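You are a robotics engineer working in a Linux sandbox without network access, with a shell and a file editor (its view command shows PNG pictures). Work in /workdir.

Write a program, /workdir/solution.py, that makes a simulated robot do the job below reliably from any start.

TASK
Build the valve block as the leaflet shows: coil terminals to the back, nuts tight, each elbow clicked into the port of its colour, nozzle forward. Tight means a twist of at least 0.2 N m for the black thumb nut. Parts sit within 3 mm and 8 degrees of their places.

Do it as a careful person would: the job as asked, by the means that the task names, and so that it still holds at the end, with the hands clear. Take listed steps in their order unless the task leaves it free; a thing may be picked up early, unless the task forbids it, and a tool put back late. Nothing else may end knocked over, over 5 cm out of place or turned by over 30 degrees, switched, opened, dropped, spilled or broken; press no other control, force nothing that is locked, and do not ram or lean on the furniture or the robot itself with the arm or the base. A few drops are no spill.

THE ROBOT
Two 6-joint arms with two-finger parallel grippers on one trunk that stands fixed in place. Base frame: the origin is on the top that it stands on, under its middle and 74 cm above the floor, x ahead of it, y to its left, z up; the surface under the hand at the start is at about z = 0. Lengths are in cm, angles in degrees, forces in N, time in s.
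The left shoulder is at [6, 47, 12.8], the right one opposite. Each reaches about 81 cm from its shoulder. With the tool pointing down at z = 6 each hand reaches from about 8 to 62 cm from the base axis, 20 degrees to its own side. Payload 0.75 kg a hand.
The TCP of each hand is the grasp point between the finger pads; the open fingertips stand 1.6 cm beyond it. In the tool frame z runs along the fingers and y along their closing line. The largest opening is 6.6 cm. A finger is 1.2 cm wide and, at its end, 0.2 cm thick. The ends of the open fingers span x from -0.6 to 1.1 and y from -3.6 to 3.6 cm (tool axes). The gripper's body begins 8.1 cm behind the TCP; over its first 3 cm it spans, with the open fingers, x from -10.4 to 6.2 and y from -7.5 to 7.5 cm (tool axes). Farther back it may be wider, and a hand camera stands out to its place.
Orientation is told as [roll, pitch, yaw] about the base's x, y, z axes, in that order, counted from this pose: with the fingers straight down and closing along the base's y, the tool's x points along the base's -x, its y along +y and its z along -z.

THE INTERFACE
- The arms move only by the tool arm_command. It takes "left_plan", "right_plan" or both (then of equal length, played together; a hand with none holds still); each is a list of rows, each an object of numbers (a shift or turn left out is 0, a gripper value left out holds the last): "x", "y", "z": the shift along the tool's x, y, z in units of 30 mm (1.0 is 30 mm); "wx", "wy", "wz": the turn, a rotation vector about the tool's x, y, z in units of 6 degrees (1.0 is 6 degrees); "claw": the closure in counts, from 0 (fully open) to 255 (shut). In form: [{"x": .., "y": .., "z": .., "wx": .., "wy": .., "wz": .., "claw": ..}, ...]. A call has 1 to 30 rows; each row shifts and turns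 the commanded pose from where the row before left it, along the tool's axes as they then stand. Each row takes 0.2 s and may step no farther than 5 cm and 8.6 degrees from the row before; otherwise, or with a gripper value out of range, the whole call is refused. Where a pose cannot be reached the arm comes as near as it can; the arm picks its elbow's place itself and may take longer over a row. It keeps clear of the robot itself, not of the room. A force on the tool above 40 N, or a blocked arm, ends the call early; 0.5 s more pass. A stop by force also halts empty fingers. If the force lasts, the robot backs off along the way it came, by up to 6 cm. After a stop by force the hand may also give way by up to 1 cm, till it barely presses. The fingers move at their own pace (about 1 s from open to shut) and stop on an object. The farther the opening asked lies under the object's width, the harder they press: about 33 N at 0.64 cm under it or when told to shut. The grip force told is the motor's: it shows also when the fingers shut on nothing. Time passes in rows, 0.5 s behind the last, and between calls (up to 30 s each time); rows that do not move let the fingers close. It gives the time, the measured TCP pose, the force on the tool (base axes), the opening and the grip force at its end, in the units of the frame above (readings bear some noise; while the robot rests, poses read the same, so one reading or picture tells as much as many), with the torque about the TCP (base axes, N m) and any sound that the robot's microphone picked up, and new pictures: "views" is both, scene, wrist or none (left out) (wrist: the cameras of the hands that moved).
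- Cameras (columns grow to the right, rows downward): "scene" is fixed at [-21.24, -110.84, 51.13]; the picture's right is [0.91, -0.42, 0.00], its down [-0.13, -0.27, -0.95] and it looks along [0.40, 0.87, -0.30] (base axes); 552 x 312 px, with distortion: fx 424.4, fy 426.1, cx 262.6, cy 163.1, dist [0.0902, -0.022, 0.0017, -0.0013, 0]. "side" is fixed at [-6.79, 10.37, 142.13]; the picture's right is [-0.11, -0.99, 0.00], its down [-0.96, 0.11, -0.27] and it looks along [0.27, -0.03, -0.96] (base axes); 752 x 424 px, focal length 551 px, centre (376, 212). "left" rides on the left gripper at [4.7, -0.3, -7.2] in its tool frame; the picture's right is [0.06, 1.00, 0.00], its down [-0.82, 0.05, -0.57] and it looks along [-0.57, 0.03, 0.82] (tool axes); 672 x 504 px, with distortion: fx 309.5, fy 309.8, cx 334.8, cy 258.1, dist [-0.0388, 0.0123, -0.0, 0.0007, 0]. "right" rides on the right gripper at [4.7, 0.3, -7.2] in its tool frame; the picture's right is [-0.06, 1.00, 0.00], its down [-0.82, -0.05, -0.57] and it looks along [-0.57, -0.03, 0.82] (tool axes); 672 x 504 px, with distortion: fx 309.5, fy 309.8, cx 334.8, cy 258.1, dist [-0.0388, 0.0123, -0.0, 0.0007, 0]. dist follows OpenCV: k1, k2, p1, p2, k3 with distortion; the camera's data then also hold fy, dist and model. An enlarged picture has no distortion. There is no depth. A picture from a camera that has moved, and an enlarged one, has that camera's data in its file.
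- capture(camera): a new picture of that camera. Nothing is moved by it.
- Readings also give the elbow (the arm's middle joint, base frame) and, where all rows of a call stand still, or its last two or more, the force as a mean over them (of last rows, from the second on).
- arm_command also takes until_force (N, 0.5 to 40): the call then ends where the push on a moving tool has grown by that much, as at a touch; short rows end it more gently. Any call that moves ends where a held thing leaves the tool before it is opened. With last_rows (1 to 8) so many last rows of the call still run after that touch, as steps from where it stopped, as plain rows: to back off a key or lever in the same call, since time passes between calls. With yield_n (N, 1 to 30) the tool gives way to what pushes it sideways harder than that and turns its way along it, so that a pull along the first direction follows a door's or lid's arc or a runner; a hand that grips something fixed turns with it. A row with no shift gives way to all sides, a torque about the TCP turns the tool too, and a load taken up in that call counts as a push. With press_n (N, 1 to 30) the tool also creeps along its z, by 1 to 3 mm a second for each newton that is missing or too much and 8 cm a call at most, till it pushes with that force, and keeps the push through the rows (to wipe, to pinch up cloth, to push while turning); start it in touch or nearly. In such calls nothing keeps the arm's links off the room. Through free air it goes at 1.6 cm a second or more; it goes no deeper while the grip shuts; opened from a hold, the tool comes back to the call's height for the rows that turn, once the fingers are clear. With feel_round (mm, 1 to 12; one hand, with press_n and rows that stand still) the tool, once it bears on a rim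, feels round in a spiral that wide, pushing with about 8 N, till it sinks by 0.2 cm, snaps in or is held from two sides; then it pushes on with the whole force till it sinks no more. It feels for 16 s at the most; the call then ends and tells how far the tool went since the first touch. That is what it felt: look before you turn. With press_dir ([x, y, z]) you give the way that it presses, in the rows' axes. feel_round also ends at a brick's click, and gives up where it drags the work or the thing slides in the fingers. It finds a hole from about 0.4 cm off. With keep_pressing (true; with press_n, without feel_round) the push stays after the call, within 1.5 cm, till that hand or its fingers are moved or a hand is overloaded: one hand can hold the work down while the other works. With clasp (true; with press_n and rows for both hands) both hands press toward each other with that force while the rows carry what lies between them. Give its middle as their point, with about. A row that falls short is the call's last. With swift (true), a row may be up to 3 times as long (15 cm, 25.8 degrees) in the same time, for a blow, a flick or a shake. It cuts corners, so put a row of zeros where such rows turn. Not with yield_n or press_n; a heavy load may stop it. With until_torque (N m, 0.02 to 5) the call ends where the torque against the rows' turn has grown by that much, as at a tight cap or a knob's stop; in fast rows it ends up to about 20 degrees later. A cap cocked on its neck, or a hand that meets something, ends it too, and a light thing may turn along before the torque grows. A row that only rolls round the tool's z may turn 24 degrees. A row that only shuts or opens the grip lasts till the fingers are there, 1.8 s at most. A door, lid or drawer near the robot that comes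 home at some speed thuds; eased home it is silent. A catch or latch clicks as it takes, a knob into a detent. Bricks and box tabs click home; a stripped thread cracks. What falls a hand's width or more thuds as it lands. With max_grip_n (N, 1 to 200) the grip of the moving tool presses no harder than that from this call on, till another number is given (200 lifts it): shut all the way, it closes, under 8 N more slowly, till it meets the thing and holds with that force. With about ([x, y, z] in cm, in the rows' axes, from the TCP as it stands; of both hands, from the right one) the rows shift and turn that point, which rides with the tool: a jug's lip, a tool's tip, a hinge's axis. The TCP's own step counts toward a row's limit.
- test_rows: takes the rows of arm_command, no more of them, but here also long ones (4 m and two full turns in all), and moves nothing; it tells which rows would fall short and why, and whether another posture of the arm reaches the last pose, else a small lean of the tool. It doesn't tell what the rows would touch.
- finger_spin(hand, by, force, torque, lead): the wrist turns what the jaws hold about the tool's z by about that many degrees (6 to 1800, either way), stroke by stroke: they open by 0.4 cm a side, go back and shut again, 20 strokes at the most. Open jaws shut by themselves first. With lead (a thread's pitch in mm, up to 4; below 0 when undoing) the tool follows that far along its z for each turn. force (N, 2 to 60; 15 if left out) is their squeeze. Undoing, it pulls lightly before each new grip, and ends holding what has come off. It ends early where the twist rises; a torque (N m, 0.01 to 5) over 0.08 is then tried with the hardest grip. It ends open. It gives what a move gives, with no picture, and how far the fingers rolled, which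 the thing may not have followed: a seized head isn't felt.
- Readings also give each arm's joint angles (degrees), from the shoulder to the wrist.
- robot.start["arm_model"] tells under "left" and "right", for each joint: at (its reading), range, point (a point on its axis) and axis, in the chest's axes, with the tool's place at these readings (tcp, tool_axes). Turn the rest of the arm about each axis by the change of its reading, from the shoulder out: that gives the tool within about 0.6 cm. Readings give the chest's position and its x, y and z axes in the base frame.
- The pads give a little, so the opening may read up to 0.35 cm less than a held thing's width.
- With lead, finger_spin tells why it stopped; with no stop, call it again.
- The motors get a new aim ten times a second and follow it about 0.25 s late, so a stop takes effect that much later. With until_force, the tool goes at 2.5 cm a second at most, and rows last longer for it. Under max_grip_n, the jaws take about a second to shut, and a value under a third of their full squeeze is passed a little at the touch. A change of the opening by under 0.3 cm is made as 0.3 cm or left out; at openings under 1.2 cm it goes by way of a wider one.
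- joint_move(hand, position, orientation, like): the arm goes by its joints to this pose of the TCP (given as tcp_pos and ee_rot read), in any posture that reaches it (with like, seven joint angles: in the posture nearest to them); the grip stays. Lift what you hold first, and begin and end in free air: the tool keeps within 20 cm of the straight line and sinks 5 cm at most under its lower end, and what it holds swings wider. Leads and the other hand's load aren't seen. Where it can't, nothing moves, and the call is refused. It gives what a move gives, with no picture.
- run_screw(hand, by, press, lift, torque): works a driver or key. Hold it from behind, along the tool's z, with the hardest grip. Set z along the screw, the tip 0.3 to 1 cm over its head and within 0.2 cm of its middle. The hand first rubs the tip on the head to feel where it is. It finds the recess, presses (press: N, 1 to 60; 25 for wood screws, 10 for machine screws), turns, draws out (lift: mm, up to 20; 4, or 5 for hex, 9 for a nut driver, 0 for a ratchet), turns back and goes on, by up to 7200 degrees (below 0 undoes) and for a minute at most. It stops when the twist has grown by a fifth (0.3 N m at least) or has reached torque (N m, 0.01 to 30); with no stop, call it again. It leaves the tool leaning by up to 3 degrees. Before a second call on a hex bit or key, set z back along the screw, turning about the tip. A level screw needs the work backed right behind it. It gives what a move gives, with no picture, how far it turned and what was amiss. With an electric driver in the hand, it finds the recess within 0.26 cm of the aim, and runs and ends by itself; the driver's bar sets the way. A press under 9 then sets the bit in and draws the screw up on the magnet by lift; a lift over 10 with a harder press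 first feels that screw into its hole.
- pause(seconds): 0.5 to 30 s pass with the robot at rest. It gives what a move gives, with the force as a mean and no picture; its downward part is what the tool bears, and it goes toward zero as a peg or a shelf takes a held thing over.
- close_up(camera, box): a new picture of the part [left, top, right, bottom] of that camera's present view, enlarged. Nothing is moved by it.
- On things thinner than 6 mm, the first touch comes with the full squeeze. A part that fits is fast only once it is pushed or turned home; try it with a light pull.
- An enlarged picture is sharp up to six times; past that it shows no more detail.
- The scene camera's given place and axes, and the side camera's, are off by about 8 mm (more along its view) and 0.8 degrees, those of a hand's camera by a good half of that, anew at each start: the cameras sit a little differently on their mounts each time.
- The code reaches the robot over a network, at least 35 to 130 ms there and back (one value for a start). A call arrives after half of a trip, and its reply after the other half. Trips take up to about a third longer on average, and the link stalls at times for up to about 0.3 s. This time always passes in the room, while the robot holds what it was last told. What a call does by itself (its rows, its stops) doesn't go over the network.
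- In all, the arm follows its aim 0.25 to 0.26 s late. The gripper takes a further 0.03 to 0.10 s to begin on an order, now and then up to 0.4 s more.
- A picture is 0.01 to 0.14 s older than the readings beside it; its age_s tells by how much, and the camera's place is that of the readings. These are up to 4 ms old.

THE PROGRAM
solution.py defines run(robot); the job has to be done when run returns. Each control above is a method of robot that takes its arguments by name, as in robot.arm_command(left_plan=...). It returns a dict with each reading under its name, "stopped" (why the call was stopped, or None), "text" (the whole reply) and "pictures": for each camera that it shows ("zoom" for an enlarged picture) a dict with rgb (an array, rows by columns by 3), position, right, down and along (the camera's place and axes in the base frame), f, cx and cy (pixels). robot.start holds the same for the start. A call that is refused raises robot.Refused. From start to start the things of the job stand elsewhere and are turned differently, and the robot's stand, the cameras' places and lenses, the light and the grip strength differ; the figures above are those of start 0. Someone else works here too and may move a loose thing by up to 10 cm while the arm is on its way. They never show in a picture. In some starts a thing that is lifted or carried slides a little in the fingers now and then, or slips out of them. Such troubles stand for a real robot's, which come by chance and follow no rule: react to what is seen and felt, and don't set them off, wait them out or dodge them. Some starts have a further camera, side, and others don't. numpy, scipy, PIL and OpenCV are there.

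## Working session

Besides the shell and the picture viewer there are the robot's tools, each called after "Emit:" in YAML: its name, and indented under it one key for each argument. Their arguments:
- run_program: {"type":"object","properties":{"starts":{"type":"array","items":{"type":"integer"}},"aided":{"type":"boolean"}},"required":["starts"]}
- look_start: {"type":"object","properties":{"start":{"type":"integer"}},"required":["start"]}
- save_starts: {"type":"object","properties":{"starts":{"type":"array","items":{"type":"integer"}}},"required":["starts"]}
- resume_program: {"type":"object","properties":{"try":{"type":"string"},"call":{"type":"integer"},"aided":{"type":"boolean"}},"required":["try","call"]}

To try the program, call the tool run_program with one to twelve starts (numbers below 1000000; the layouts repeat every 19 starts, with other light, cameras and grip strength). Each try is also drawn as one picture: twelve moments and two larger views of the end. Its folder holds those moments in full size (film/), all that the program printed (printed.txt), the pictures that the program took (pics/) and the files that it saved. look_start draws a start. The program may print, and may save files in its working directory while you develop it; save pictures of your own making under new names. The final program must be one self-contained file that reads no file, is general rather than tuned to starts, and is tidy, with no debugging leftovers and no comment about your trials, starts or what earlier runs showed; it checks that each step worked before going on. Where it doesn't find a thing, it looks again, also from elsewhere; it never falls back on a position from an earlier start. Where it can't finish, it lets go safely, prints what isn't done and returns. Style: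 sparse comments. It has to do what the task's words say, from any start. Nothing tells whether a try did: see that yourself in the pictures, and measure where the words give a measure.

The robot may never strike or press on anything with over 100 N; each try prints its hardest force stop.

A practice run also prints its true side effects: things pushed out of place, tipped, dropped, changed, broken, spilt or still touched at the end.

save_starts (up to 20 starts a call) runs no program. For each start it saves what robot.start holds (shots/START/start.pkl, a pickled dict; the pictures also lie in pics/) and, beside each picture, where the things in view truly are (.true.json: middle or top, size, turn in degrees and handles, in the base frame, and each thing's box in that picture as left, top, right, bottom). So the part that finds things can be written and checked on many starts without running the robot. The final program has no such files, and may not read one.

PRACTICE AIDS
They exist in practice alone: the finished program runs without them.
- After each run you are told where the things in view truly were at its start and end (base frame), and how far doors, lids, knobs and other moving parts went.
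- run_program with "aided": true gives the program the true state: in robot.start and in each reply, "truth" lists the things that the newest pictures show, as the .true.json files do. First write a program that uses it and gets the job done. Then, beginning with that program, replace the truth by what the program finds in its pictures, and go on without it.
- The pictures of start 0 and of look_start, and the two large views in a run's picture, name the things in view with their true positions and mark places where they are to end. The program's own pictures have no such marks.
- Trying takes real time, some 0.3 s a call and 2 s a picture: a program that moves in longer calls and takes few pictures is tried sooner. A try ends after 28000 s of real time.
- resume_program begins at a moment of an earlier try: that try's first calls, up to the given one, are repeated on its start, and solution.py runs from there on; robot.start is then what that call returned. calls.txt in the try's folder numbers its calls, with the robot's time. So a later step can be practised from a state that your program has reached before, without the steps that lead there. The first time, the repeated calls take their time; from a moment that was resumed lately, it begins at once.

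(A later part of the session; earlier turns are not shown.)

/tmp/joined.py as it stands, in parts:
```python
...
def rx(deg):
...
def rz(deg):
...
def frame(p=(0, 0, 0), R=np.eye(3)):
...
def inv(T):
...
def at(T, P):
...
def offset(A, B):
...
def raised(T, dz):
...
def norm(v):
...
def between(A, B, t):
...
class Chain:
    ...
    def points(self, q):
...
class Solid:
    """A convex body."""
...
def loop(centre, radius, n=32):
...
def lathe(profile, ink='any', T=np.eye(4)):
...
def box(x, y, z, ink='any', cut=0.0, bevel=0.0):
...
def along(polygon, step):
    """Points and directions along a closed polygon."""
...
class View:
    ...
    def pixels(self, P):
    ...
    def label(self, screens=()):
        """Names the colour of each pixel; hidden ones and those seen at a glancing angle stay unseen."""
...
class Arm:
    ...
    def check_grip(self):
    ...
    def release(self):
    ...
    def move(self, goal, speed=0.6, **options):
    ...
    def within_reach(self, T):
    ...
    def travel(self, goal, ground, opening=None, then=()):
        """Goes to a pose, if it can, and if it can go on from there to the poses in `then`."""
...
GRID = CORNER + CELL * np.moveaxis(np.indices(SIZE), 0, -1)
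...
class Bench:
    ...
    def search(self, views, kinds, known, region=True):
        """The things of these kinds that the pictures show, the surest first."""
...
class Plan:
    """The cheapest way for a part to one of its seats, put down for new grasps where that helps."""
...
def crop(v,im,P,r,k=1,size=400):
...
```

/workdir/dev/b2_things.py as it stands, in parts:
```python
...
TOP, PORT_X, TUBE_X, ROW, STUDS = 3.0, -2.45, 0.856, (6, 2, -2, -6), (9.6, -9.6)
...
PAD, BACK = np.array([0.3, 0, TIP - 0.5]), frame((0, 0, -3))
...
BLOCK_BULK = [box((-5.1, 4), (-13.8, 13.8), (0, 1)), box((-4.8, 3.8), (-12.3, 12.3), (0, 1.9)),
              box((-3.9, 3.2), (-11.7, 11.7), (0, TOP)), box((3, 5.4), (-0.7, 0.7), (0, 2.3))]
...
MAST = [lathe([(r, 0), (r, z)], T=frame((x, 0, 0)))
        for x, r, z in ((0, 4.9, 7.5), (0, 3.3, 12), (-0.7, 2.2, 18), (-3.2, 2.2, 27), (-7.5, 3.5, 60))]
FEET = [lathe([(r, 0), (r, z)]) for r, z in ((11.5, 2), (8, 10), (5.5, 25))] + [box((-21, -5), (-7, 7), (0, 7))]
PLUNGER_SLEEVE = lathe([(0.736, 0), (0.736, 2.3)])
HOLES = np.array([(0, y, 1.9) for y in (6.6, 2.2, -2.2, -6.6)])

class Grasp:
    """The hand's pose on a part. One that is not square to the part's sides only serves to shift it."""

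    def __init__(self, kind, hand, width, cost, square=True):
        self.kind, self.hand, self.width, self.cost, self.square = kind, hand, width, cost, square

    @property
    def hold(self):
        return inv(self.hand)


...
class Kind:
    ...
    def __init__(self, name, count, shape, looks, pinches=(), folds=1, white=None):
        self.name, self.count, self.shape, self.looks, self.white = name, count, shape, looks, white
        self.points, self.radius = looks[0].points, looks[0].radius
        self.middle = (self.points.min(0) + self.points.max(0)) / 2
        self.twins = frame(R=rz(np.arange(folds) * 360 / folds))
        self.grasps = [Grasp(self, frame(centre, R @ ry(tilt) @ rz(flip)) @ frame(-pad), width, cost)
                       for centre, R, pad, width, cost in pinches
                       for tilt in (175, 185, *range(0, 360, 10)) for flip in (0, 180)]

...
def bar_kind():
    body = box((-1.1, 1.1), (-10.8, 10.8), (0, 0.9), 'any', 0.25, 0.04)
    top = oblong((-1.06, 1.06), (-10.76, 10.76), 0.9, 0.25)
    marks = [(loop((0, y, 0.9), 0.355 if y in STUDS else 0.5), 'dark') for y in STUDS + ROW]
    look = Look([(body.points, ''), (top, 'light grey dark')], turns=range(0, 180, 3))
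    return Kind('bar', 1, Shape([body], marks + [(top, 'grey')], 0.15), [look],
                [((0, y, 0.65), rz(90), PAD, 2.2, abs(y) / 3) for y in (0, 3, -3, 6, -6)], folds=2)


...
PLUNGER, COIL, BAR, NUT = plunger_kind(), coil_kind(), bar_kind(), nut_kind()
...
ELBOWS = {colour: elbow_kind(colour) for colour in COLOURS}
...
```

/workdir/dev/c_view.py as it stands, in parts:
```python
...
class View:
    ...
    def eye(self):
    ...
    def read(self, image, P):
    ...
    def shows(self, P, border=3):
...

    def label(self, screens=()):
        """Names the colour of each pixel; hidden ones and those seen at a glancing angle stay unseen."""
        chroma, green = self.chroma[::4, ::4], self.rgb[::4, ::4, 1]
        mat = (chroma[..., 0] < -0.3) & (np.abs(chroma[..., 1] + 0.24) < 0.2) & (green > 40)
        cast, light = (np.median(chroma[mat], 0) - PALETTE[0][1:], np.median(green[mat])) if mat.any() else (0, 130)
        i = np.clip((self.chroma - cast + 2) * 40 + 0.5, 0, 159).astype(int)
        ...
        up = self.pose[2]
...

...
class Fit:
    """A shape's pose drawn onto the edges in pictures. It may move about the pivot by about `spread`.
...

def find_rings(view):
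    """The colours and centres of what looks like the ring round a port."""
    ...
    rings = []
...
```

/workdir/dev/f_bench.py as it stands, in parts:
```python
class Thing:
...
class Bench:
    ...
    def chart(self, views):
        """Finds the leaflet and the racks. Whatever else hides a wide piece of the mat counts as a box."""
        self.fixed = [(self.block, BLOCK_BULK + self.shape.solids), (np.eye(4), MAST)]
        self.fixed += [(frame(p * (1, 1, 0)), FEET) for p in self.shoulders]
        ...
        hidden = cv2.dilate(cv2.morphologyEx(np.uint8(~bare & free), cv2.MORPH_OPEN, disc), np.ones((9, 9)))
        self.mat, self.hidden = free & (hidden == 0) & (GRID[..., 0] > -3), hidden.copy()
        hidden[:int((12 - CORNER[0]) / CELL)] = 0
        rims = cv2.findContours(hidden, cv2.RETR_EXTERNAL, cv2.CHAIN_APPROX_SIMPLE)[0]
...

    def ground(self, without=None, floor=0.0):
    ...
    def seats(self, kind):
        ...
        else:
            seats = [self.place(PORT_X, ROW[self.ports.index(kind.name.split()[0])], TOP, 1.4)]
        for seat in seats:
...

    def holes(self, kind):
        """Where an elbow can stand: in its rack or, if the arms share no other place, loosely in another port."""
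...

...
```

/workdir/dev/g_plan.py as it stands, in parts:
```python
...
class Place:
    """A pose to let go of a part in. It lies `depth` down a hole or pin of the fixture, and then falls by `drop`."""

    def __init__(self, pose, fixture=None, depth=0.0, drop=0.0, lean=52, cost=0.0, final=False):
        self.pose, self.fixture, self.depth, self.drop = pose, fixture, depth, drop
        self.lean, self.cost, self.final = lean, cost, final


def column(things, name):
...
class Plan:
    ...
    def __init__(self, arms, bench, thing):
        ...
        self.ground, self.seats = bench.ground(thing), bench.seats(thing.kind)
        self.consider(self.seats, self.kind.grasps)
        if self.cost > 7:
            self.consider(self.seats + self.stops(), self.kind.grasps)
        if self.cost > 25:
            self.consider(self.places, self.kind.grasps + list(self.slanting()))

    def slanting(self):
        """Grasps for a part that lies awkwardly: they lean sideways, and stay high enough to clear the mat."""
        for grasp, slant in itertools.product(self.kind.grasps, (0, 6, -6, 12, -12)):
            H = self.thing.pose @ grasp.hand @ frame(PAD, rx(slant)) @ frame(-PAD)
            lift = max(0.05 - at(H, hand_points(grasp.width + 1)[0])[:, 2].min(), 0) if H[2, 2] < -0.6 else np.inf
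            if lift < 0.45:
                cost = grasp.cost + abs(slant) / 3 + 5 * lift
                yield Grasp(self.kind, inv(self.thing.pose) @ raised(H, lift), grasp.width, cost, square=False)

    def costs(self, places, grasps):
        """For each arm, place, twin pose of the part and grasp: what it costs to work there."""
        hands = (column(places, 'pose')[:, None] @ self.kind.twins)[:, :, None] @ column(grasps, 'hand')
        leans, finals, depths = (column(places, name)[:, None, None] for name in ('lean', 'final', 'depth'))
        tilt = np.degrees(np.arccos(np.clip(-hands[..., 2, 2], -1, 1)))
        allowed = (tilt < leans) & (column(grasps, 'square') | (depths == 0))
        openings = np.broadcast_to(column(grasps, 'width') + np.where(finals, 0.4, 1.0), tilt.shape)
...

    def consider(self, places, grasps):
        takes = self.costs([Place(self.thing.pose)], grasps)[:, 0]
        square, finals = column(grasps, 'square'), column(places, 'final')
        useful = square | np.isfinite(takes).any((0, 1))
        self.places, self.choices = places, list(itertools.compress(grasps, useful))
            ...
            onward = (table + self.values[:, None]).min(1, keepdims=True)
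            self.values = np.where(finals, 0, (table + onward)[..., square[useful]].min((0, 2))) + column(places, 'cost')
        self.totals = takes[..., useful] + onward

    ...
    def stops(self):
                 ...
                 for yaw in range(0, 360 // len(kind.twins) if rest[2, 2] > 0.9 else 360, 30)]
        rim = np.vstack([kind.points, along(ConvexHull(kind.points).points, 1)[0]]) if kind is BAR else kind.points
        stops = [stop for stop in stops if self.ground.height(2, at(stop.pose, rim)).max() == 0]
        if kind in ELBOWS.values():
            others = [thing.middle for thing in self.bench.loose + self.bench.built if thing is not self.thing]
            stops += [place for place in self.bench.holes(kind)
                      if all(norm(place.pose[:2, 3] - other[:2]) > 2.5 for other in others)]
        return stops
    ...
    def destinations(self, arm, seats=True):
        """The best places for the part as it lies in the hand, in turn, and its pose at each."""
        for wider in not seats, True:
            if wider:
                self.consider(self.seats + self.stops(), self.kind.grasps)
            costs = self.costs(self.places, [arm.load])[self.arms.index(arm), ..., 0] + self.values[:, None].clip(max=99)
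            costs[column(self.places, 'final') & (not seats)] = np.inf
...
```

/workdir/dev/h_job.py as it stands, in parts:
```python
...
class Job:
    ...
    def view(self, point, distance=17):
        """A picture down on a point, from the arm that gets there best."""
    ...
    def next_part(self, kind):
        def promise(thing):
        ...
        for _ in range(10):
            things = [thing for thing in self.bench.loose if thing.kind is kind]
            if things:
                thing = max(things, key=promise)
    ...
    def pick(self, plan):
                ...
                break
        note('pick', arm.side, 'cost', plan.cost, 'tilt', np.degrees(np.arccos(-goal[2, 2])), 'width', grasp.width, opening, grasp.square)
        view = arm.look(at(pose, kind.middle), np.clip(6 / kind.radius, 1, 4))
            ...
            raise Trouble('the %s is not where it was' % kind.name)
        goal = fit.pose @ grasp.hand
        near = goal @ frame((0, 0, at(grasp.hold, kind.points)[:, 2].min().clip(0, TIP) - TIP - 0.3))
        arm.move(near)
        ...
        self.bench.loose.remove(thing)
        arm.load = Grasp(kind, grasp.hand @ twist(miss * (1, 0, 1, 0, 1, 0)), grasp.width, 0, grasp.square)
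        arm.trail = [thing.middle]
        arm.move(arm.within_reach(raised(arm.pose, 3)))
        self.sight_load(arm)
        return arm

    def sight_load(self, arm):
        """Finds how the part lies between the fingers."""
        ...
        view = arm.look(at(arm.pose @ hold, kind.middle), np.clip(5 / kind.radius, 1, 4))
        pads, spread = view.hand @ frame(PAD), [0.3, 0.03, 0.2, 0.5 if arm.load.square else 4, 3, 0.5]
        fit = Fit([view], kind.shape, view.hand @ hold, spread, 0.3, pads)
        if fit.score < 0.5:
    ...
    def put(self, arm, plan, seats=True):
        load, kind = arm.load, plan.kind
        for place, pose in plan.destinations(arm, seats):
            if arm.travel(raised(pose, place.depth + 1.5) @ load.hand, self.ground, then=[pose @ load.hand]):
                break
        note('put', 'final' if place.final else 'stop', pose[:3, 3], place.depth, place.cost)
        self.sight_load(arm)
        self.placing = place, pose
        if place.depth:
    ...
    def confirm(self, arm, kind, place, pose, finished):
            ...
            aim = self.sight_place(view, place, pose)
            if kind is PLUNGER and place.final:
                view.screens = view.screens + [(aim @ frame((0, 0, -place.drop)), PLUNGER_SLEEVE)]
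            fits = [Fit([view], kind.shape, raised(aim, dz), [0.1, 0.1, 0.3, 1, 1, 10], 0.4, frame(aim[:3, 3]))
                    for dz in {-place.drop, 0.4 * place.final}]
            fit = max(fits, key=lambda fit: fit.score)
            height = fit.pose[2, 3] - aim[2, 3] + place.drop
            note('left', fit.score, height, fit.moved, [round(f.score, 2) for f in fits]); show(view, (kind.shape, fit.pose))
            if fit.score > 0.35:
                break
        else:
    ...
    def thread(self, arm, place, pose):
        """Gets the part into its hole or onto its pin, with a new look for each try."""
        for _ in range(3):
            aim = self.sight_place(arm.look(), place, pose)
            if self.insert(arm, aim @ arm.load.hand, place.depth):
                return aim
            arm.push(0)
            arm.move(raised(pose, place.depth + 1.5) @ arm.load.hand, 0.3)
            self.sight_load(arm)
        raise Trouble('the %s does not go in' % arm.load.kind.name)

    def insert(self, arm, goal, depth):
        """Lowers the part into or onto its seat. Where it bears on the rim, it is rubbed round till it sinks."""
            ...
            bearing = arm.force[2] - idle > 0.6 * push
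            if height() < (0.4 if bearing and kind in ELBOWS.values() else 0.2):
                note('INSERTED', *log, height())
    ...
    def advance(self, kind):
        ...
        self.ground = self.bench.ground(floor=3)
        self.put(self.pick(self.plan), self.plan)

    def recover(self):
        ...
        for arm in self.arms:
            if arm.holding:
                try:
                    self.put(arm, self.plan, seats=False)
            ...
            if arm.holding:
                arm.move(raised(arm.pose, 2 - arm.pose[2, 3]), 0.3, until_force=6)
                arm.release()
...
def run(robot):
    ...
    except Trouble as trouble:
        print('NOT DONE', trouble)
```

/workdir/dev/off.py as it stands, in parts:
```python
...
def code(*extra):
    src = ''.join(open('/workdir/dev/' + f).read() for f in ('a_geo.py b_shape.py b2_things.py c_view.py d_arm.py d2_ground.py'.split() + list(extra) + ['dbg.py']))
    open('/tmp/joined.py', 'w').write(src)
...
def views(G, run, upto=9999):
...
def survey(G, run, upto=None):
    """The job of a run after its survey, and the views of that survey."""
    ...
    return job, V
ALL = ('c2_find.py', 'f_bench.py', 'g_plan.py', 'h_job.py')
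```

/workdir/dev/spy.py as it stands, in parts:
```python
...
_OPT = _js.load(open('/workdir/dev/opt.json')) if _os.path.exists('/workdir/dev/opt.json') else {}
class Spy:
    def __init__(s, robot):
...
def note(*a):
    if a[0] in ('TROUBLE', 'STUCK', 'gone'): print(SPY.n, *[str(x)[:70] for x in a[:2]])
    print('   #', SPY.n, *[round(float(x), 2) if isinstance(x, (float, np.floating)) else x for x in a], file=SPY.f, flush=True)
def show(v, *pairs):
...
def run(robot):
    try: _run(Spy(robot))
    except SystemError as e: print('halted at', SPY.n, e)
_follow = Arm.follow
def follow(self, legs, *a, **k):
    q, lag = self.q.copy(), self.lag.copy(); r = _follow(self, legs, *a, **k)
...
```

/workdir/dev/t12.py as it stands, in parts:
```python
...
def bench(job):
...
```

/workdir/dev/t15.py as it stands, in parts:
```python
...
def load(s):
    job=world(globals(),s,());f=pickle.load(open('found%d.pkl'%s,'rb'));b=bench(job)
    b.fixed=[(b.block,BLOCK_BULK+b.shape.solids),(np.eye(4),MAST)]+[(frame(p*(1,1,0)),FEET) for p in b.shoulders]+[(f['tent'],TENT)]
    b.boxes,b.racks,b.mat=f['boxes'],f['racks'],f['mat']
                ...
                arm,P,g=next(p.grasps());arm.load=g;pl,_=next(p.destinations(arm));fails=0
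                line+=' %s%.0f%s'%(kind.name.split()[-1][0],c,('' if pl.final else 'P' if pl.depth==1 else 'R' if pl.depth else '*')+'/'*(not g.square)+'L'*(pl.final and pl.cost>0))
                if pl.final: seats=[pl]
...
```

```bash
cd /workdir; for s in 2 3 4 6 8 9; do echo == $s; grep -E "# .* (left|put|TROUBLE)" runs/036_start$s/spy.txt | head -24 | cut -c1-170; done; du -sh runs; df -h /workdir | tail -1
```

```text
== 2
   # 90 pick left cost 0.38 tilt 4.64 width 1 2.8 True
   # 102 put final [26.84 -4.    4.4 ] 1.3 0.0
   # 113 left 0.48 -0.12 [-0.03 -0.   -0.12 -0.09 -0.14 -0.6  -0.  ] [np.float64(0.19), np.float64(0.48)]
   # 119 pick left cost 1.02 tilt 10.36 width 1 2.8 True
   # 128 put final [26.88 -8.    4.4 ] 1.3 0.0
   # 138 left 0.22 1.09 [-0.07  0.04 -0.61 -0.19  0.41  3.22  0.02] [np.float64(0.22), 0.0]
   # 143 left 0.56 1.86 [-0.04 -0.    0.16  1.21 -0.66 -4.84 -0.06] [np.float64(0.56), 0.0]
   # 146 TROUBLE the plunger is not where it was
   # 150 TROUBLE the left arm did not get to its pose: stopped in row 16 (left hand): the force on the tool passed its limit at 45 N (the readings are from after the stop
   # 152 TROUBLE the left arm did not get to its pose: stopped in row 11 (left hand): the arm was blocked (hand on something outside); the commanded pose is now the measu
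   # 168 pick left cost 5.11 tilt 30.11 width 1 2.8 True
   # 179 put final [26.88 -8.    4.4 ] 1.3 0.0
   # 246 TROUBLE the plunger does not go in
   # 249 put stop [26.  8.  0.] 0.0 4
   # 254 left 0.83 0.01 [-0.   -0.19  0.01  0.23 -0.75 -4.45 -0.  ] [np.float64(0.83)]
   # 268 put final [ 26.95 -16.     4.4 ] 1.3 0.0
   # 280 left 0.34 1.97 [-0.03  0.02  0.27 -0.59 -1.77  0.91 -0.06] [np.float64(0.34), 0.0]
   # 283 left 0.49 1.64 [ 0.01 -0.04 -0.06 -0.38  0.12  4.79  0.02] [np.float64(0.49), 0.0]
   # 291 TROUBLE the fingers did not get the plunger
   # 351 pick left cost 1.43 tilt 9.89 width 1 2.8 True
   # 362 put final [26.88 -8.    4.4 ] 1.3 0.0
   # 430 TROUBLE the plunger does not go in
   # 432 put stop [26.  8.  0.] 0.0 4
   # 437 left 0.87 -0.14 [-0.1  -0.03 -0.14 -0.05  0.    6.2  -0.01] [np.float64(0.87)]
== 3
   # 90 pick left cost 0.15 tilt 0.67 width 1 2.8 True
   # 98 put final [41.96 16.01  4.4 ] 1.3 0.0
   # 111 left 0.45 1.17 [-0.14  0.05 -0.53  0.2  -0.97 -0.2   0.01] [np.float64(0.45), 0.0]
   # 113 pick left cost 0.18 tilt 0.0 width 1 2.8 True
   # 121 TROUBLE the fingers did not get the plunger
   # 127 pick left cost 0.17 tilt 0.11 width 1 2.8 True
   # 136 put final [41.97 12.01  4.4 ] 1.3 0.0
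   # 149 left 0.5 1.24 [-0.2   0.1  -0.46  0.09 -0.99  4.94 -0.04] [np.float64(0.5), 0.0]
   # 151 pick left cost 0.18 tilt 0.0 width 1 2.8 True
   # 159 TROUBLE the fingers did not get the plunger
   # 165 pick left cost 0.32 tilt 5.09 width 1 2.8 True
   # 176 put final [41.98  8.01  4.4 ] 1.3 0.0
   # 189 left 0.38 1.7 [-0.01  0.05 -0.    1.05 -0.5  -0.14 -0.01] [np.float64(0.38), 0.0]
   # 191 pick left cost 0.18 tilt 0.0 width 1 2.8 True
   # 199 TROUBLE the fingers did not get the plunger
   # 205 pick left cost 0.31 tilt 4.86 width 1 2.8 True
   # 216 put final [41.99  4.01  4.4 ] 1.3 0.0
   # 228 left 0.56 -0.11 [-0.01 -0.01 -0.11 -0.18  0.28 -1.37  0.01] [np.float64(0.19), np.float64(0.56)]
   # 300 TROUBLE no grasp brings the plunger to its seat
   # 306 TROUBLE no grasp brings the plunger to its seat
   # 312 TROUBLE no grasp brings the plunger to its seat
   # 316 TROUBLE no grasp brings the plunger to its seat
   # 322 TROUBLE no grasp brings the plunger to its seat
   # 328 TROUBLE no grasp brings the plunger to its seat
== 4
   # 90 pick left cost 1.6 tilt 20.06 width 1 2.8 True
   # 100 put final [26.88 11.    4.4 ] 1.3 0.0
   # 114 left 0.59 1.64 [ 0.06 -0.04 -0.06 -0.54 -0.53  5.6   0.03] [np.float64(0.59), 0.0]
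   # 116 pick left cost 0.26 tilt 0.0 width 1 2.8 True
   # 125 TROUBLE the fingers did not get the plunger
   # 131 pick left cost 0.3 tilt 0.71 width 1 2.8 True
   # 143 put final [26.89  7.    4.4 ] 1.3 0.0
   # 159 left 0.37 -0.06 [-0.17 -0.04 -0.06 -2.    1.14  1.3  -0.1 ] [np.float64(0.21), np.float64(0.37)]
   # 165 pick left cost 0.62 tilt 5.02 width 1 2.8 True
   # 177 put final [26.9  3.   4.4] 1.3 0.0
   # 189 left 0.59 -0.07 [-0.03 -0.01 -0.07 -0.07  0.1  -0.86  0.  ] [np.float64(0.29), np.float64(0.59)]
   # 195 pick left cost 0.31 tilt 0.18 width 1 2.8 True
   # 203 put final [26.91 -1.    4.4 ] 1.3 0.0
   # 215 left 0.33 0.08 [-0.25 -0.01  0.08 -0.31  1.42  4.75 -0.1 ] [np.float64(0.23), np.float64(0.33)]
   # 220 left 0.52 1.4 [-0.07 -0.07 -0.3  -0.04 -0.75  9.32  0.06] [np.float64(0.52), 0.0]
   # 229 TROUBLE the fingers did not get the plunger
   # 297 TROUBLE no grasp brings the plunger to its seat
   # 303 pick left cost 2.89 tilt 4.45 width 1 2.0 True
   # 313 TROUBLE the fingers did not get the plunger
   # 322 TROUBLE the plunger is not where it was
   # 329 TROUBLE the plunger is not where it was
   # 343 TROUBLE the fingers did not get the plunger
   # 349 TROUBLE no grasp brings the plunger to its seat
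   # 353 TROUBLE no grasp brings the plunger to its seat
== 6
   # 87 pick left cost 0.28 tilt 0.19 width 1 2.8 True
   # 97 put final [26.99 16.04  4.4 ] 1.3 0.0
   # 111 left 0.53 -0.16 [-0.03  0.02 -0.16  0.22  0.29  3.95  0.01] [np.float64(0.31), np.float64(0.53)]
   # 121 pick left cost 0.28 tilt 0.71 width 1 2.8 True
   # 130 put final [27.02 12.04  4.4 ] 1.3 0.0
   # 142 left 0.39 -0.01 [-0.21  0.05 -0.01  0.92  0.91  0.14 -0.1 ] [np.float64(0.22), np.float64(0.39)]
   # 148 pick left cost 1.09 tilt 9.85 width 1 2.8 True
   # 160 put final [27.04  8.04  4.4 ] 1.3 0.0
   # 172 left 0.69 -0.08 [-0.03 -0.02 -0.08  0.08  0.08  0.83  0.01] [np.float64(0.63), np.float64(0.69)]
   # 178 pick left cost 0.38 tilt 4.85 width 1 2.8 True
   # 186 put final [27.07  4.04  4.4 ] 1.3 0.0
   # 198 left 0.48 -0.12 [-0.03  0.01 -0.12 -0.08  0.11 -3.85  0.01] [np.float64(0.4), np.float64(0.48)]
   # 204 pick left cost 1.83 tilt 10.13 width 2.8 4.6 True
   # 212 put final [26.99 16.04  3.4 ] 2.3 0.0
   # 227 left 0.77 -0.0 [ 0.01  0.03 -0.    0.11 -0.15  0.04  0.  ] [np.float64(0.77), np.float64(0.76)]
   # 233 pick left cost 1.09 tilt 0.12 width 2.8 4.6 True
   # 243 put final [27.02 12.04  3.4 ] 2.3 0.0
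   # 258 left 0.63 -0.02 [ 0.01 -0.02 -0.02 -0.05 -0.04  0.26  0.  ] [np.float64(0.63), np.float64(0.63)]
   # 264 pick left cost 5.7 tilt 9.94 width 2.8 4.6 True
   # 275 put final [27.07  4.04  3.4 ] 2.3 0.0
   # 293 left 0.52 0.01 [-0.03 -0.    0.01 -0.17  0.1  -1.7   0.  ] [np.float64(0.52), np.float64(0.52)]
   # 341 pick left cost 8.65 tilt 20.1 width 3.3 5.1 True
   # 352 put final [27.04  8.04  3.4 ] 2.3 0.0
   # 366 left 0.49 -0.02 [ 0.01  0.   -0.02 -2.1  -0.22 -0.1   0.  ] [np.float64(0.49), np.float64(0.23)]
== 8
   # 91 pick left cost 0.78 tilt 5.19 width 1 2.8 True
   # 103 put final [27.11  0.87  4.4 ] 1.3 0.0
   # 114 left 0.3 1.43 [-0.04  0.02 -0.27  1.07 -0.8   1.43  0.03] [np.float64(0.3), 0.0]
   # 117 left 0.49 1.5 [-0.11 -0.03 -0.2  -0.28 -0.43  2.89  0.03] [np.float64(0.49), 0.0]
   # 129 TROUBLE the fingers did not get the plunger
   # 137 pick left cost 0.32 tilt 0.26 width 1 2.8 True
   # 148 put final [27.14 -3.13  4.4 ] 1.3 0.0
   # 162 left 0.42 -0.13 [-0.04 -0.02 -0.13 -0.08  0.16 -0.93  0.  ] [np.float64(0.34), np.float64(0.42)]
   # 168 pick left cost 1.39 tilt 9.79 width 1 2.8 True
   # 178 put final [27.17 -7.13  4.4 ] 1.3 0.0
   # 194 left 0.17 1.61 [ 0.04  0.07 -0.09 -0.17  0.5   3.12 -0.01] [np.float64(0.17), 0.0]
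   # 199 left 0.31 1.56 [ 0.02  0.07 -0.14 -0.2   0.4  -7.42  0.07] [np.float64(0.31), 0.0]
   # 199 TROUBLE the plunger is not where it was put
   # 219 pick left cost 1.69 tilt 10.0 width 1 2.8 True
   # 230 put final [27.17 -7.13  4.4 ] 1.3 0.0
   # 295 TROUBLE the plunger does not go in
   # 297 put stop [34. -8.  0.] 0.0 4
   # 302 left 0.74 0.02 [ 0.04  0.01  0.02 -0.29  0.07  9.28 -0.  ] [np.float64(0.74)]
   # 315 put final [ 27.2  -11.13   4.4 ] 1.3 0.0
   # 328 left 0.36 2.24 [ 0.01  0.04  0.54 -0.9  -1.48  8.56 -0.08] [np.float64(0.36), 0.0]
   # 337 TROUBLE the fingers did not get the plunger
   # 371 TROUBLE no grasp brings the plunger to its seat
   # 381 TROUBLE no grasp brings the plunger to its seat
   # 385 TROUBLE no grasp brings the plunger to its seat
== 9
   # 90 pick left cost 4.88 tilt 29.89 width 1 2.8 True
   # 98 put final [26.99 -6.99  4.4 ] 1.3 0.0
   # 111 left 0.47 1.4 [-0.01  0.14 -0.3  -0.89  0.5  -3.95  0.04] [np.float64(0.47), 0.0]
   # 121 TROUBLE the fingers did not get the plunger
   # 129 pick left cost 2.13 tilt 19.99 width 1 2.8 True
   # 137 put final [26.97  1.01  4.4 ] 1.3 0.0
   # 152 left 0.21 1.52 [ 0.05  0.06 -0.18  0.05  0.04  4.26  0.07] [np.float64(0.21), 0.0]
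   # 155 left 0.54 1.51 [-0.1  -0.08 -0.19 -0.99 -0.28 -0.98  0.03] [np.float64(0.54), 0.0]
   # 168 TROUBLE the fingers did not get the plunger
   # 183 put final [ 26.99 -10.99   4.4 ] 1.3 0.0
   # 196 left 0.35 0.17 [-0.24 -0.04  0.17  0.76  1.4   2.63 -0.1 ] [np.float64(0.32), np.float64(0.35)]
   # 210 put final [26.98 -2.99  4.4 ] 1.3 0.0
   # 222 left 0.46 0.95 [ 0.13 -0.14 -0.75  0.31  0.38 -1.92  0.11] [np.float64(0.46), 0.0]
   # 230 TROUBLE the fingers did not get the plunger
   # 300 TROUBLE no grasp brings the plunger to its seat
   # 306 TROUBLE no grasp brings the plunger to its seat
   # 312 TROUBLE no grasp brings the plunger to its seat
   # 316 TROUBLE no grasp brings the plunger to its seat
   # 322 TROUBLE no grasp brings the plunger to its seat
   # 328 TROUBLE no grasp brings the plunger to its seat
   # 334 TROUBLE no grasp brings the plunger to its seat
   # 340 TROUBLE no grasp brings the plunger to its seat
   # 344 TROUBLE no grasp brings the plunger to its seat
   # 348 TROUBLE no grasp brings the plunger to its seat
3.4G	runs
/dev/vda        252G  5.0G   77G   7% /
```

```bash
cd /workdir/dev; cat > t28.py <<'E'
from off import *
exec(code(*ALL))
import re
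from PIL import Image, ImageDraw
ims=[]
for s in (2,3,4,6,8,9):
    run='036_start%d'%s
    L=[l for l in open('/workdir/runs/%s/spy.txt'%run) if l.startswith('   #')]
    last=None;want=[]
    for l in L:
        w=l.split()
        if w[2]=='put': last=l
        if w[2]=='left' and 'final' in last and '4.4 ]' in last: want.append((int(w[1]),np.array(re.search(r'\[(.*?)\]',last).group(1).split(),float)))
    want=want[:4]
    V=views(globals(),run,want[-1][0]+1);job,_=survey(globals(),run);b=job.bench
    for n,p in want:
        v=V[n];v.label()
        u=v.pixels(p+(0,0,1.2));sc=v.f/norm(p-v.eye)
        w=int(sc*5)
        im=Image.fromarray(v.raw).crop((u[0]-w,u[1]-w*.5,u[0]+w,u[1]+w*.5)).resize((400,200),Image.LANCZOS);ImageDraw.Draw(im).text((2,2),'%d/%d'%(s,n),fill=(255,255,0));ims.append(im)
o=Image.new('RGB',(1600,1200))
for i,im in enumerate(ims):o.paste(im,(i%4*400,i//4*200))
o.save('/tmp/a.png')
E
python3 t28.py
```

```text
(no output)
```

View /tmp/a.png

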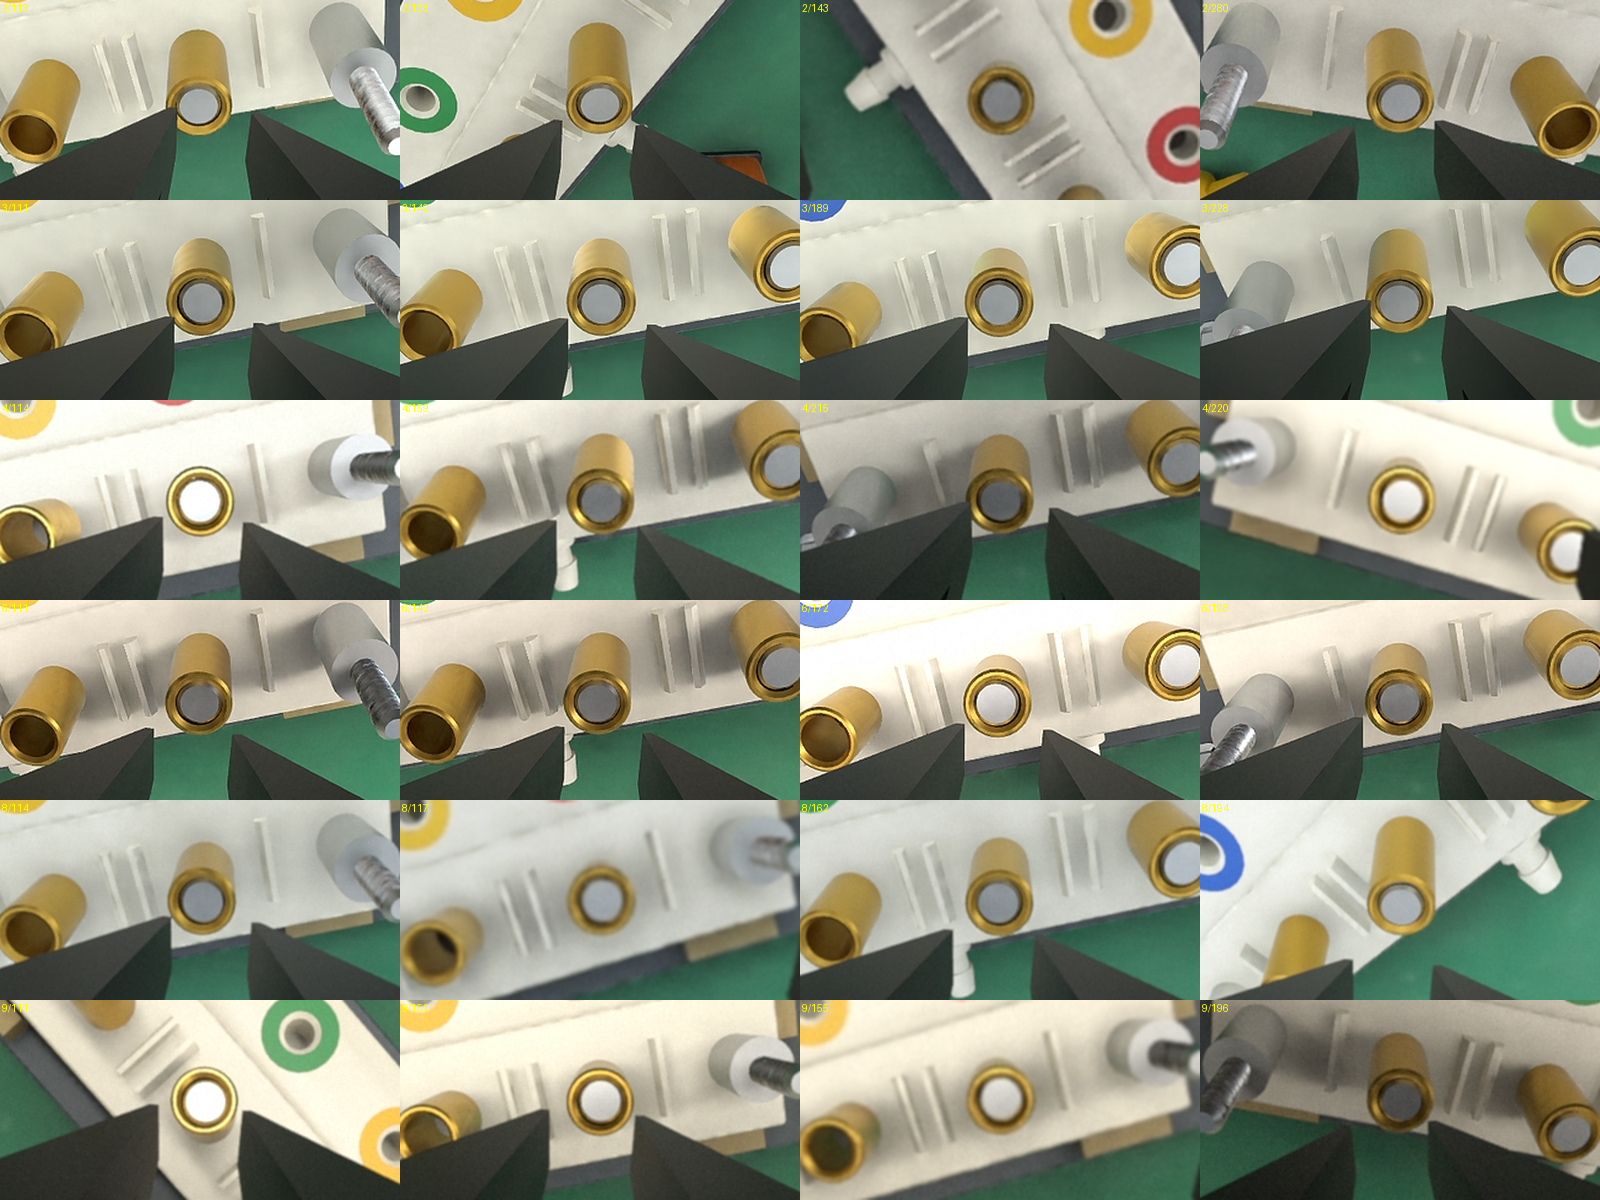

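```bash
cd /workdir/dev; cp -r /workdir/dev /tmp/dev_bak_$(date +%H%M) 2>/dev/null; python3 - <<'E'
import re
def sub(f, *pairs):
    s = open(f).read()
    for a, b in pairs:
        assert s.count(a) == 1, (f, a, s.count(a))
        s = s.replace(a, b)
    open(f, 'w').write(s)
sub('b2_things.py',
 ("PLUNGER_SLEEVE = lathe([(0.736, 0), (0.736, 2.3)])\n", "POSTS = [box((27, 60), y, (0, 70)) for y in ((54, 90), (-90, -54))]\n"),
 ('''    """The hand's pose on a part. One that is not square to the part's sides only serves to shift it."""

    def __init__(self, kind, hand, width, cost, square=True):
        self.kind, self.hand, self.width, self.cost, self.square = kind, hand, width, cost, square
''', '''    """The hand's pose on a part. One that is not firm only serves to drag the part over the mat."""

    def __init__(self, kind, hand, width, cost, firm=True):
        self.kind, self.hand, self.width, self.cost, self.firm = kind, hand, width, cost, firm
'''),
 ('''@ frame(-pad), width, cost)
                       for centre, R, pad, width, cost in pinches
''', '''@ frame(-pad), *rest)
                       for centre, R, pad, *rest in pinches
'''),
 ("[((0, y, 0.65), rz(90), PAD, 2.2, abs(y) / 3) for y in (0, 3, -3, 6, -6)], folds=2)",
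  "[((0, y, 0.65), rz(90), PAD, 2.2, abs(y) / 3, abs(y) < 4) for y in (0, 3, -3, 6, -6, 9, -9)], folds=2)"))
sub('c_view.py',
 ('''    def label(self, screens=()):''', '''    def ignore(self, P):
        """Leaves out what lies in line with these points."""
        self.screens.append((np.eye(4), Solid(np.vstack([self.eye + k * (P - self.eye) for k in (0.1, 0.2)]))))

    def label(self, screens=()):'''),
 ('''def find_rings(view):''', '''def plugged(view, mouth):
    """Whether a plunger's even grey top fills the mouth of a brass tube."""
    disc = loop(mouth, np.linspace(0.05, 0.3, 4).repeat(8))
    green, chroma = view.read(view.rgb, disc)[:, 1], view.read(view.chroma, disc)
    return view.shows(disc).mean() > 0.9 and norm(chroma).mean() < 0.4 and green.std() < 0.25 * green.mean()


def find_rings(view):'''))
sub('f_bench.py',
 ("self.fixed = [(self.block, BLOCK_BULK + self.shape.solids), (np.eye(4), MAST)]", "self.fixed = [(self.block, BLOCK_BULK + POSTS + self.shape.solids), (np.eye(4), MAST)]"),
 ("        self.mat, self.hidden = free & (hidden == 0) & (GRID[..., 0] > -3), hidden.copy()\n",
  "        within = (np.abs(GRID - self.block[:2, 3]) < (34, 56)).all(-1) & (GRID[..., 0] > -8)\n        self.mat, self.hidden = free & within & (hidden == 0), hidden.copy()\n"),
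 ("    def holes(self, kind):", '''    def port(self, kind):
        return PORT_X, ROW[self.ports.index(kind.name.split()[0])], TOP

    def holes(self, kind):'''),
 ("self.place(PORT_X, ROW[self.ports.index(kind.name.split()[0])], TOP, 1.4)", "self.place(*self.port(kind), 1.4)"))
sub('g_plan.py',
 ('''cost=0.0, final=False):
        self.pose, self.fixture, self.depth, self.drop = pose, fixture, depth, drop
        self.lean, self.cost, self.final = lean, cost, final
''', '''cost=0.0, near=False):
        self.pose, self.fixture, self.depth, self.drop = pose, fixture, depth, drop
        self.lean, self.cost, self.near, self.final = lean, cost, near, False
'''),
 ('''        self.consider(self.seats, self.kind.grasps)
        if self.cost > 7:
            self.consider(self.seats + self.stops(), self.kind.grasps)
        if self.cost > 25:
            self.consider(self.places, self.kind.grasps + list(self.slanting()))
''', '''        self.firm = [grasp for grasp in self.kind.grasps if grasp.firm]
        self.consider(self.seats, self.firm)
        if self.cost > 7:
            self.consider(self.seats + self.stops(), self.firm)
        if self.cost > 25:
            self.consider(self.places + list(self.shifts()), self.firm + list(self.slanting()))
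'''),
 ('''        for grasp, slant in itertools.product(self.kind.grasps, (0, 6, -6, 12, -12)):
            H = self.thing.pose @ grasp.hand @ frame(PAD, rx(slant)) @ frame(-PAD)
''', '''        twins = self.kind.twins[::len(self.kind.twins) // 7 + 1]
        for twin, grasp, slant in itertools.product(twins, self.kind.grasps, (0, 6, -6, 12, -12)):
            H = self.thing.pose @ twin @ grasp.hand @ frame(PAD, rx(slant)) @ frame(-PAD)
'''),
 ("grasp.width, cost, square=False)", "grasp.width, cost, firm=False)"),
 ('''    def costs(self, places, grasps):''', '''    def shifts(self):
        """Places that the part can be dragged to, straight over bare mat."""
        start, middle = self.thing.pose, frame(self.thing.middle)
        for dx, dy, yaw in itertools.product(range(-8, 9, 4), range(-8, 9, 4), range(-40, 41, 20)):
            end = frame((dx, dy, 0)) @ middle @ frame(R=rz(yaw)) @ inv(middle) @ start
            if self.clear([between(start, end, t) for t in (0.2, 0.4, 0.6, 0.8)], 1) and self.clear([end], 2):
                yield Place(end, cost=4 + norm([dx, dy, yaw / 5]) / 4, near=True)

    def clear(self, poses, level):
        rim = np.vstack([self.kind.points, along(self.kind.points, 1)[0]])
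        return all(self.ground.height(level, at(T, rim)).max() == 0 for T in poses)

    def costs(self, places, grasps):'''),
 ('''        leans, finals, depths = (column(places, name)[:, None, None] for name in ('lean', 'final', 'depth'))
''', '''        leans, finals, near = (column(places, name)[:, None, None] for name in ('lean', 'final', 'near'))
        unturned = np.arange(len(self.kind.twins))[:, None] == 0
'''),
 ("(column(grasps, 'square') | (depths == 0))", "(column(grasps, 'firm') | near & unturned)"),
 ('''        takes = self.costs([Place(self.thing.pose)], grasps)[:, 0]
        square, finals = column(grasps, 'square'), column(places, 'final')
        useful = square | np''', '''        takes = self.costs([Place(self.thing.pose, near=True)], grasps)[:, 0]
        firm, finals = column(grasps, 'firm'), column(places, 'final')
        useful = firm | np'''),
 ("square[useful]", "firm[useful]"),
 ('''        rim = np.vstack([kind.points, along(ConvexHull(kind.points).points, 1)[0]]) if kind is BAR else kind.points
        stops = [stop for stop in stops if self.ground.height(2, at(stop.pose, rim)).max() == 0]
''', '''        stops = [stop for stop in stops if self.clear([stop.pose], 2)]
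'''),
 ('''        for wider in not seats, True:
            if wider:
                self.consider(self.seats + self.stops(), self.kind.grasps)
''', '''        for wider in not seats, True:
            if wider and self.places is self.seats:
                self.consider(self.seats + self.stops(), self.firm)
'''))
sub('h_job.py',
 ('''            things = [thing for thing in self.bench.loose if thing.kind is kind]
''', '''            things = [thing for thing in self.bench.loose if thing.kind is kind and promise(thing) > 0.4 - 0.3 * surveys]
'''),
 ("grasp.width, opening, grasp.square)", "grasp.width, opening, grasp.firm)"),
 ("        goal = fit.pose @ grasp.hand\n", "        goal = raised(fit.pose @ grasp.hand, 0 if grasp.firm else -0.15)\n"),
 ('''grasp.width, 0, grasp.square)
        arm.trail = [thing.middle]
        arm.move(arm.within_reach(raised(arm.pose, 3)))
        self.sight_load(arm)
        return arm
''', '''grasp.width, 0, grasp.firm)
        arm.trail = [thing.middle]
        return arm

    def drag(self, arm, plan):
        _, pose = next(plan.destinations(arm))
        note('drag', offset(plan.thing.pose, pose))
        arm.move(raised(pose @ arm.load.hand, 0.2), 0.3)
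        arm.check_grip()
        arm.release()
        arm.trail = []
        self.bench.loose.append(Thing(plan.kind, pose))
'''),
 ('''        pads, spread = view.hand @ frame(PAD), [0.3, 0.03, 0.2, 0.5 if arm.load.square else 4, 3, 0.5]
''', '''        if kind in ELBOWS.values():
            view.ignore(at(self.bench.block, loop(self.bench.port(kind), 1.3)))
        pads, spread = view.hand @ frame(PAD), [0.3, 0.03, 0.2, 0.5, 3, 0.5]
'''),
 ('''        for place, pose in plan.destinations(arm, seats):
            if arm.travel(raised(pose, place.depth + 1.5) @ load.hand, self.ground, then=[pose @ load.hand]):
                break
        note('put', 'final' if place.final else 'stop', pose[:3, 3], place.depth, place.cost)
        self.sight_load(arm)
''', '''        for _ in range(3):
            hand = load.hand
            for place, pose in plan.destinations(arm, seats):
                if arm.travel(raised(pose, place.depth + 1.5) @ hand, self.ground, then=[pose @ hand]):
                    break
            note('put', 'final' if place.final else 'stop', pose[:3, 3], place.depth, place.cost)
            self.sight_load(arm)
            if norm(offset(hand, load.hand)[3:]) < 5:
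                break
'''),
 ('''            if kind is PLUNGER and place.final:
                view.screens = view.screens + [(aim @ frame((0, 0, -place.drop)), PLUNGER_SLEEVE)]
            fits = [Fit([view], kind.shape, raised(aim, dz), [0.1, 0.1, 0.3, 1, 1, 10], 0.4, frame(aim[:3, 3]))
                    for dz in {-place.drop, 0.4 * place.final}]
''', '''            if kind is PLUNGER and place.final:
                height = 0
                note('plugged', plugged(view, at(aim, (0, 0, 2.65 - place.drop)))); show(view)
                if plugged(view, at(aim, (0, 0, 2.65 - place.drop))):
                    break
                continue
            fits = [Fit([view], kind.shape, raised(aim, dz), [0.1, 0.1, 0.3, 1, 1, 10], 0.4, frame(aim[:3, 3]))
                    for dz in {-place.drop, 0.4 * place.final}]
'''),
 ("if height() < (0.4 if bearing and kind in ELBOWS.values() else 0.2):", "if height() < (min(0.4 + 0.12 * stalls, 0.7) if bearing and kind in ELBOWS.values() else 0.2):"),
 ('''        self.put(self.pick(self.plan), self.plan)
''', '''        arm = self.pick(self.plan)
        if arm.load.firm:
            arm.move(arm.within_reach(raised(arm.pose, 3)))
            self.sight_load(arm)
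            self.put(arm, self.plan)
        else:
            self.drag(arm, self.plan)
'''),
 ("            if arm.holding:\n                try:", "            if arm.holding and arm.load.firm:\n                try:"),
 ("arm.move(raised(arm.pose, 2 - arm.pose[2, 3]), 0.3, until_force=6)", "arm.move(raised(arm.pose, min(2 - arm.pose[2, 3], 0.1)), 0.3, until_force=6)"),
 ("        print('NOT DONE', trouble)", "        note('NOT DONE', trouble)"))
sub('spy.py',
 ("    if a[0] in ('TROUBLE', 'STUCK', 'gone'): print(SPY.n, *[str(x)[:70] for x in a[:2]])\n",
  "    if a[0] in ('TROUBLE', 'STUCK', 'gone', 'NOT DONE'): _EV.append('%d %s' % (SPY.n, a[0] if a[0] in ('STUCK', 'gone') else ' '.join(map(str, a[a[0] == 'TROUBLE':]))[:44].replace('the ', '')))\n"),
 ("class Spy:", "_EV = []\nclass Spy:"),
 ("    except SystemError as e: print('halted at', SPY.n, e)\n", "    except SystemError as e: print('halted at', SPY.n, e)\n    finally: print(SPY.n, 'calls;', len(_EV), 'events:', '; '.join(_EV[:5] + _EV[5:][-1:]))\n"))
s=open('t15.py').read().replace('g.square','g.firm').replace("BLOCK_BULK+b","BLOCK_BULK+POSTS+b");open('t15.py','w').write(s)
E
cat >> t28.py <<'E'
E
python3 - <<'E'
s=open('/workdir/dev/t28.py').read()
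s=s.replace("        u=v.pixels","        print(s,n,[ (bool(plugged(v,p+(0,k*4,1.35)))) for k in (-1,0,1)],end=' | ')\n        u=v.pixels")
open('/workdir/dev/t28.py','w').write(s)
E
python3 t28.py; (python3 t15.py 0 1 2 3 4 5 6 7 8 9 > /tmp/p1 & python3 t15.py 10 11 12 13 14 15 16 17 18 > /tmp/p2; wait); cat /tmp/p1 /tmp/p2
```

```text
2 113 [False, True, True] | 2 138 [False, True, True] | 2 143 [False, True, True] | 2 280 [True, True, False] | 3 111 [False, True, True] | 3 149 [False, True, True] | 3 189 [False, True, True] | 3 228 [False, True, True] | 4 114 [False, True, True] | 4 159 [False, True, True] | 4 215 [False, True, True] | 4 220 [False, True, True] | 6 111 [False, True, False] | 6 142 [False, True, True] | 6 172 [False, True, True] | 6 198 [False, True, True] | 8 114 [False, True, True] | 8 117 [False, True, True] | 8 162 [False, True, True] | 8 194 [False, True, True] | 9 111 [False, True, False] | 9 152 [False, True, False] | 9 155 [False, True, False] | 9 196 [True, True, True] | 0 p0 p1 p2 p3 c7 c2 c2 c7* b3 n2 n1 e24* e13R e18* e17* 16s
1 p0 p1 p0 p1 c5 c7 c2 c3 b2 n1 n5* e18* e12R e13R e12R 11s
2 p0 p1 p3 p6 c3 c4 c2 c8* b2 n1 n15* e12R e22* e13R e12R 12s
3 p0 p0 p0 p0 c1 c1 c1 c4 b2 n1 n5L e22R e23R e23* e13R 17s
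4 p2 p0 p0 p0 c1 c2 c2 c5 b18*/ n8* n1 e31* e18* e12R e18* 17s
5 p0 p0 p0 p1 c1 c1 c2 c1 b4 n9* n1 e26R e19* e19* e12R 22s
6 p1 p0 p0 p0 c9 c1 c6 c2 b16*/ n2 n1 e19* e19* e19* e20* 14s
7 p0 p0 p0 p2 c4 c1 c4 c3 b2 n1 n1 e19* e13R e11R e14R 18s
8 p1 p0 p2 p3 c1 c3 c3 c11 b19*/ n1 n16* e19* e12R e18* e18* 22s
9 p5 p2 p1 p5 c1 c3 c2 c6* b15*/ n7* n2 e13R e17* e17* e14R 23s
10 p1 p0 p0 p1 c3 c1 c8* c6 b4 n1 n6* e20* e18* e12R e12R 13s
11 p2 p1 p0 p8 c2 c2 c4 c5 b2 n6 n6* e12R e14R e17* e12R 13s
12 p0 p0 p1 p2 c1 c2 c3 c7* b35*/ n1 n5* e22* e18* e12R e17* 21s
13 p0 p1 p2 p4 c11 c2 c6 c6* b3 n1 n6* e15R e18* e12R e17* 27s
14 p0 p0 p0 p1 c10 c5 c1 c3 b3 n1 n6* e18* e12R e17* [red elbow [ 37. -18.]] 23s
15 p4 p0 p0 p0 c2 c1 c3 c2 b4 n9* n1 e31* e18* e18* e12R 24s
16 p0 p1 p1 p1 c1 c1 c2 c2 b2 n1 n5* e30* e21* e1 e1 16s
17 p2 p0 p0 p1 c9 c1 c3 c2 b17*/ n1 n8* e31* e20* e13R e1 16s
18 p0 p1 p0 p1 c13 c10* c2 c2 b26*/ n7* n2 e26* e22* e14R e18* 17s
```

```bash
cd /workdir/dev; cat > t29.py <<'E'
from t15 import *
job,b=load(14)
th=[t for t in b.loose if t.kind is ELBOWS['red']][0]
print(th.pose.round(2), b.block[:3,3], [r.round(2) for r in b.racks]);print([(t.kind.name,t.middle.round(1)) for t in b.loose if norm(t.middle-th.middle)<10])
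b.loose=[th]
p=Plan(job.arms,b,th)
print(p.cost,len(list(p.shifts())),len(p.choices),len(p.firm))
print(p.clear([th.pose],0),p.clear([th.pose],1),p.clear([th.pose],2))
t=p.costs([Place(th.pose,near=True)],p.choices)
for a,_,tw,g in np.argwhere(np.isfinite(t)): print(a,g,p.choices[g].firm,t[a,0,tw,g].round(1),p.choices[g].width,(th.pose@p.choices[g].hand)[:3,2].round(2))
E
python3 t29.py | head -60
```

```text
[[  0.    -0.    -1.    37.11]
 [  1.     0.     0.   -17.26]
 [  0.    -1.     0.     0.8 ]
 [  0.     0.     0.     1.  ]] [31.16  -0.033  0.   ] [array([[  1.  ,  -0.  ,   0.  ,  37.66],
       [  0.  ,   1.  ,  -0.  , -27.51],
       [ -0.  ,   0.  ,   1.  ,  -0.04],
       [  0.  ,   0.  ,   0.  ,   1.  ]]), array([[ 1.  , -0.  ,  0.  , 37.6 ],
       [ 0.  ,  1.  , -0.  , 27.42],
       [-0.  ,  0.  ,  1.  , -0.02],
       [ 0.  ,  0.  ,  0.  ,  1.  ]])]
[('red elbow', array([ 36.9, -18.1,   0.8]))]
inf 0 248 228
False False False
1 228 False 1.7 3.3 [ 0.21  0.09 -0.97]
1 229 False 2.3 3.3 [ 0.21  0.09 -0.97]
1 230 False 1.7 3.3 [ 0.21 -0.09 -0.97]
1 231 False 3.4 3.3 [ 0.21 -0.09 -0.97]
1 232 False 9.5 3.3 [ 0.21  0.75 -0.63]
1 233 False 6.0 3.3 [ 0.1   0.5  -0.86]
1 234 False 5.4 3.3 [ 0.21  0.49 -0.85]
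1 235 False 5.5 3.3 [ 0.21  0.49 -0.85]
1 236 False 3.6 3.3 [ 0.21  0.33 -0.92]
1 237 False 4.1 3.3 [ 0.21  0.33 -0.92]
1 238 False 2.1 3.3 [ 0.21  0.17 -0.96]
1 239 False 2.7 3.3 [ 0.21  0.17 -0.96]
1 240 False 1.7 3.3 [ 0.21  0.   -0.98]
1 241 False 2.3 3.3 [ 0.21  0.   -0.98]
1 242 False 1.8 3.3 [ 0.21 -0.17 -0.96]
1 243 False 5.1 3.3 [ 0.1  -0.34 -0.93]
1 244 False 3.6 3.3 [ 0.21 -0.33 -0.92]
1 245 False 6.6 3.3 [ 0.1  -0.34 -0.93]
1 246 False 6.4 3.3 [ 0.1  -0.5  -0.86]
1 247 False 7.1 3.3 [ 0.1  -0.5  -0.86]
```

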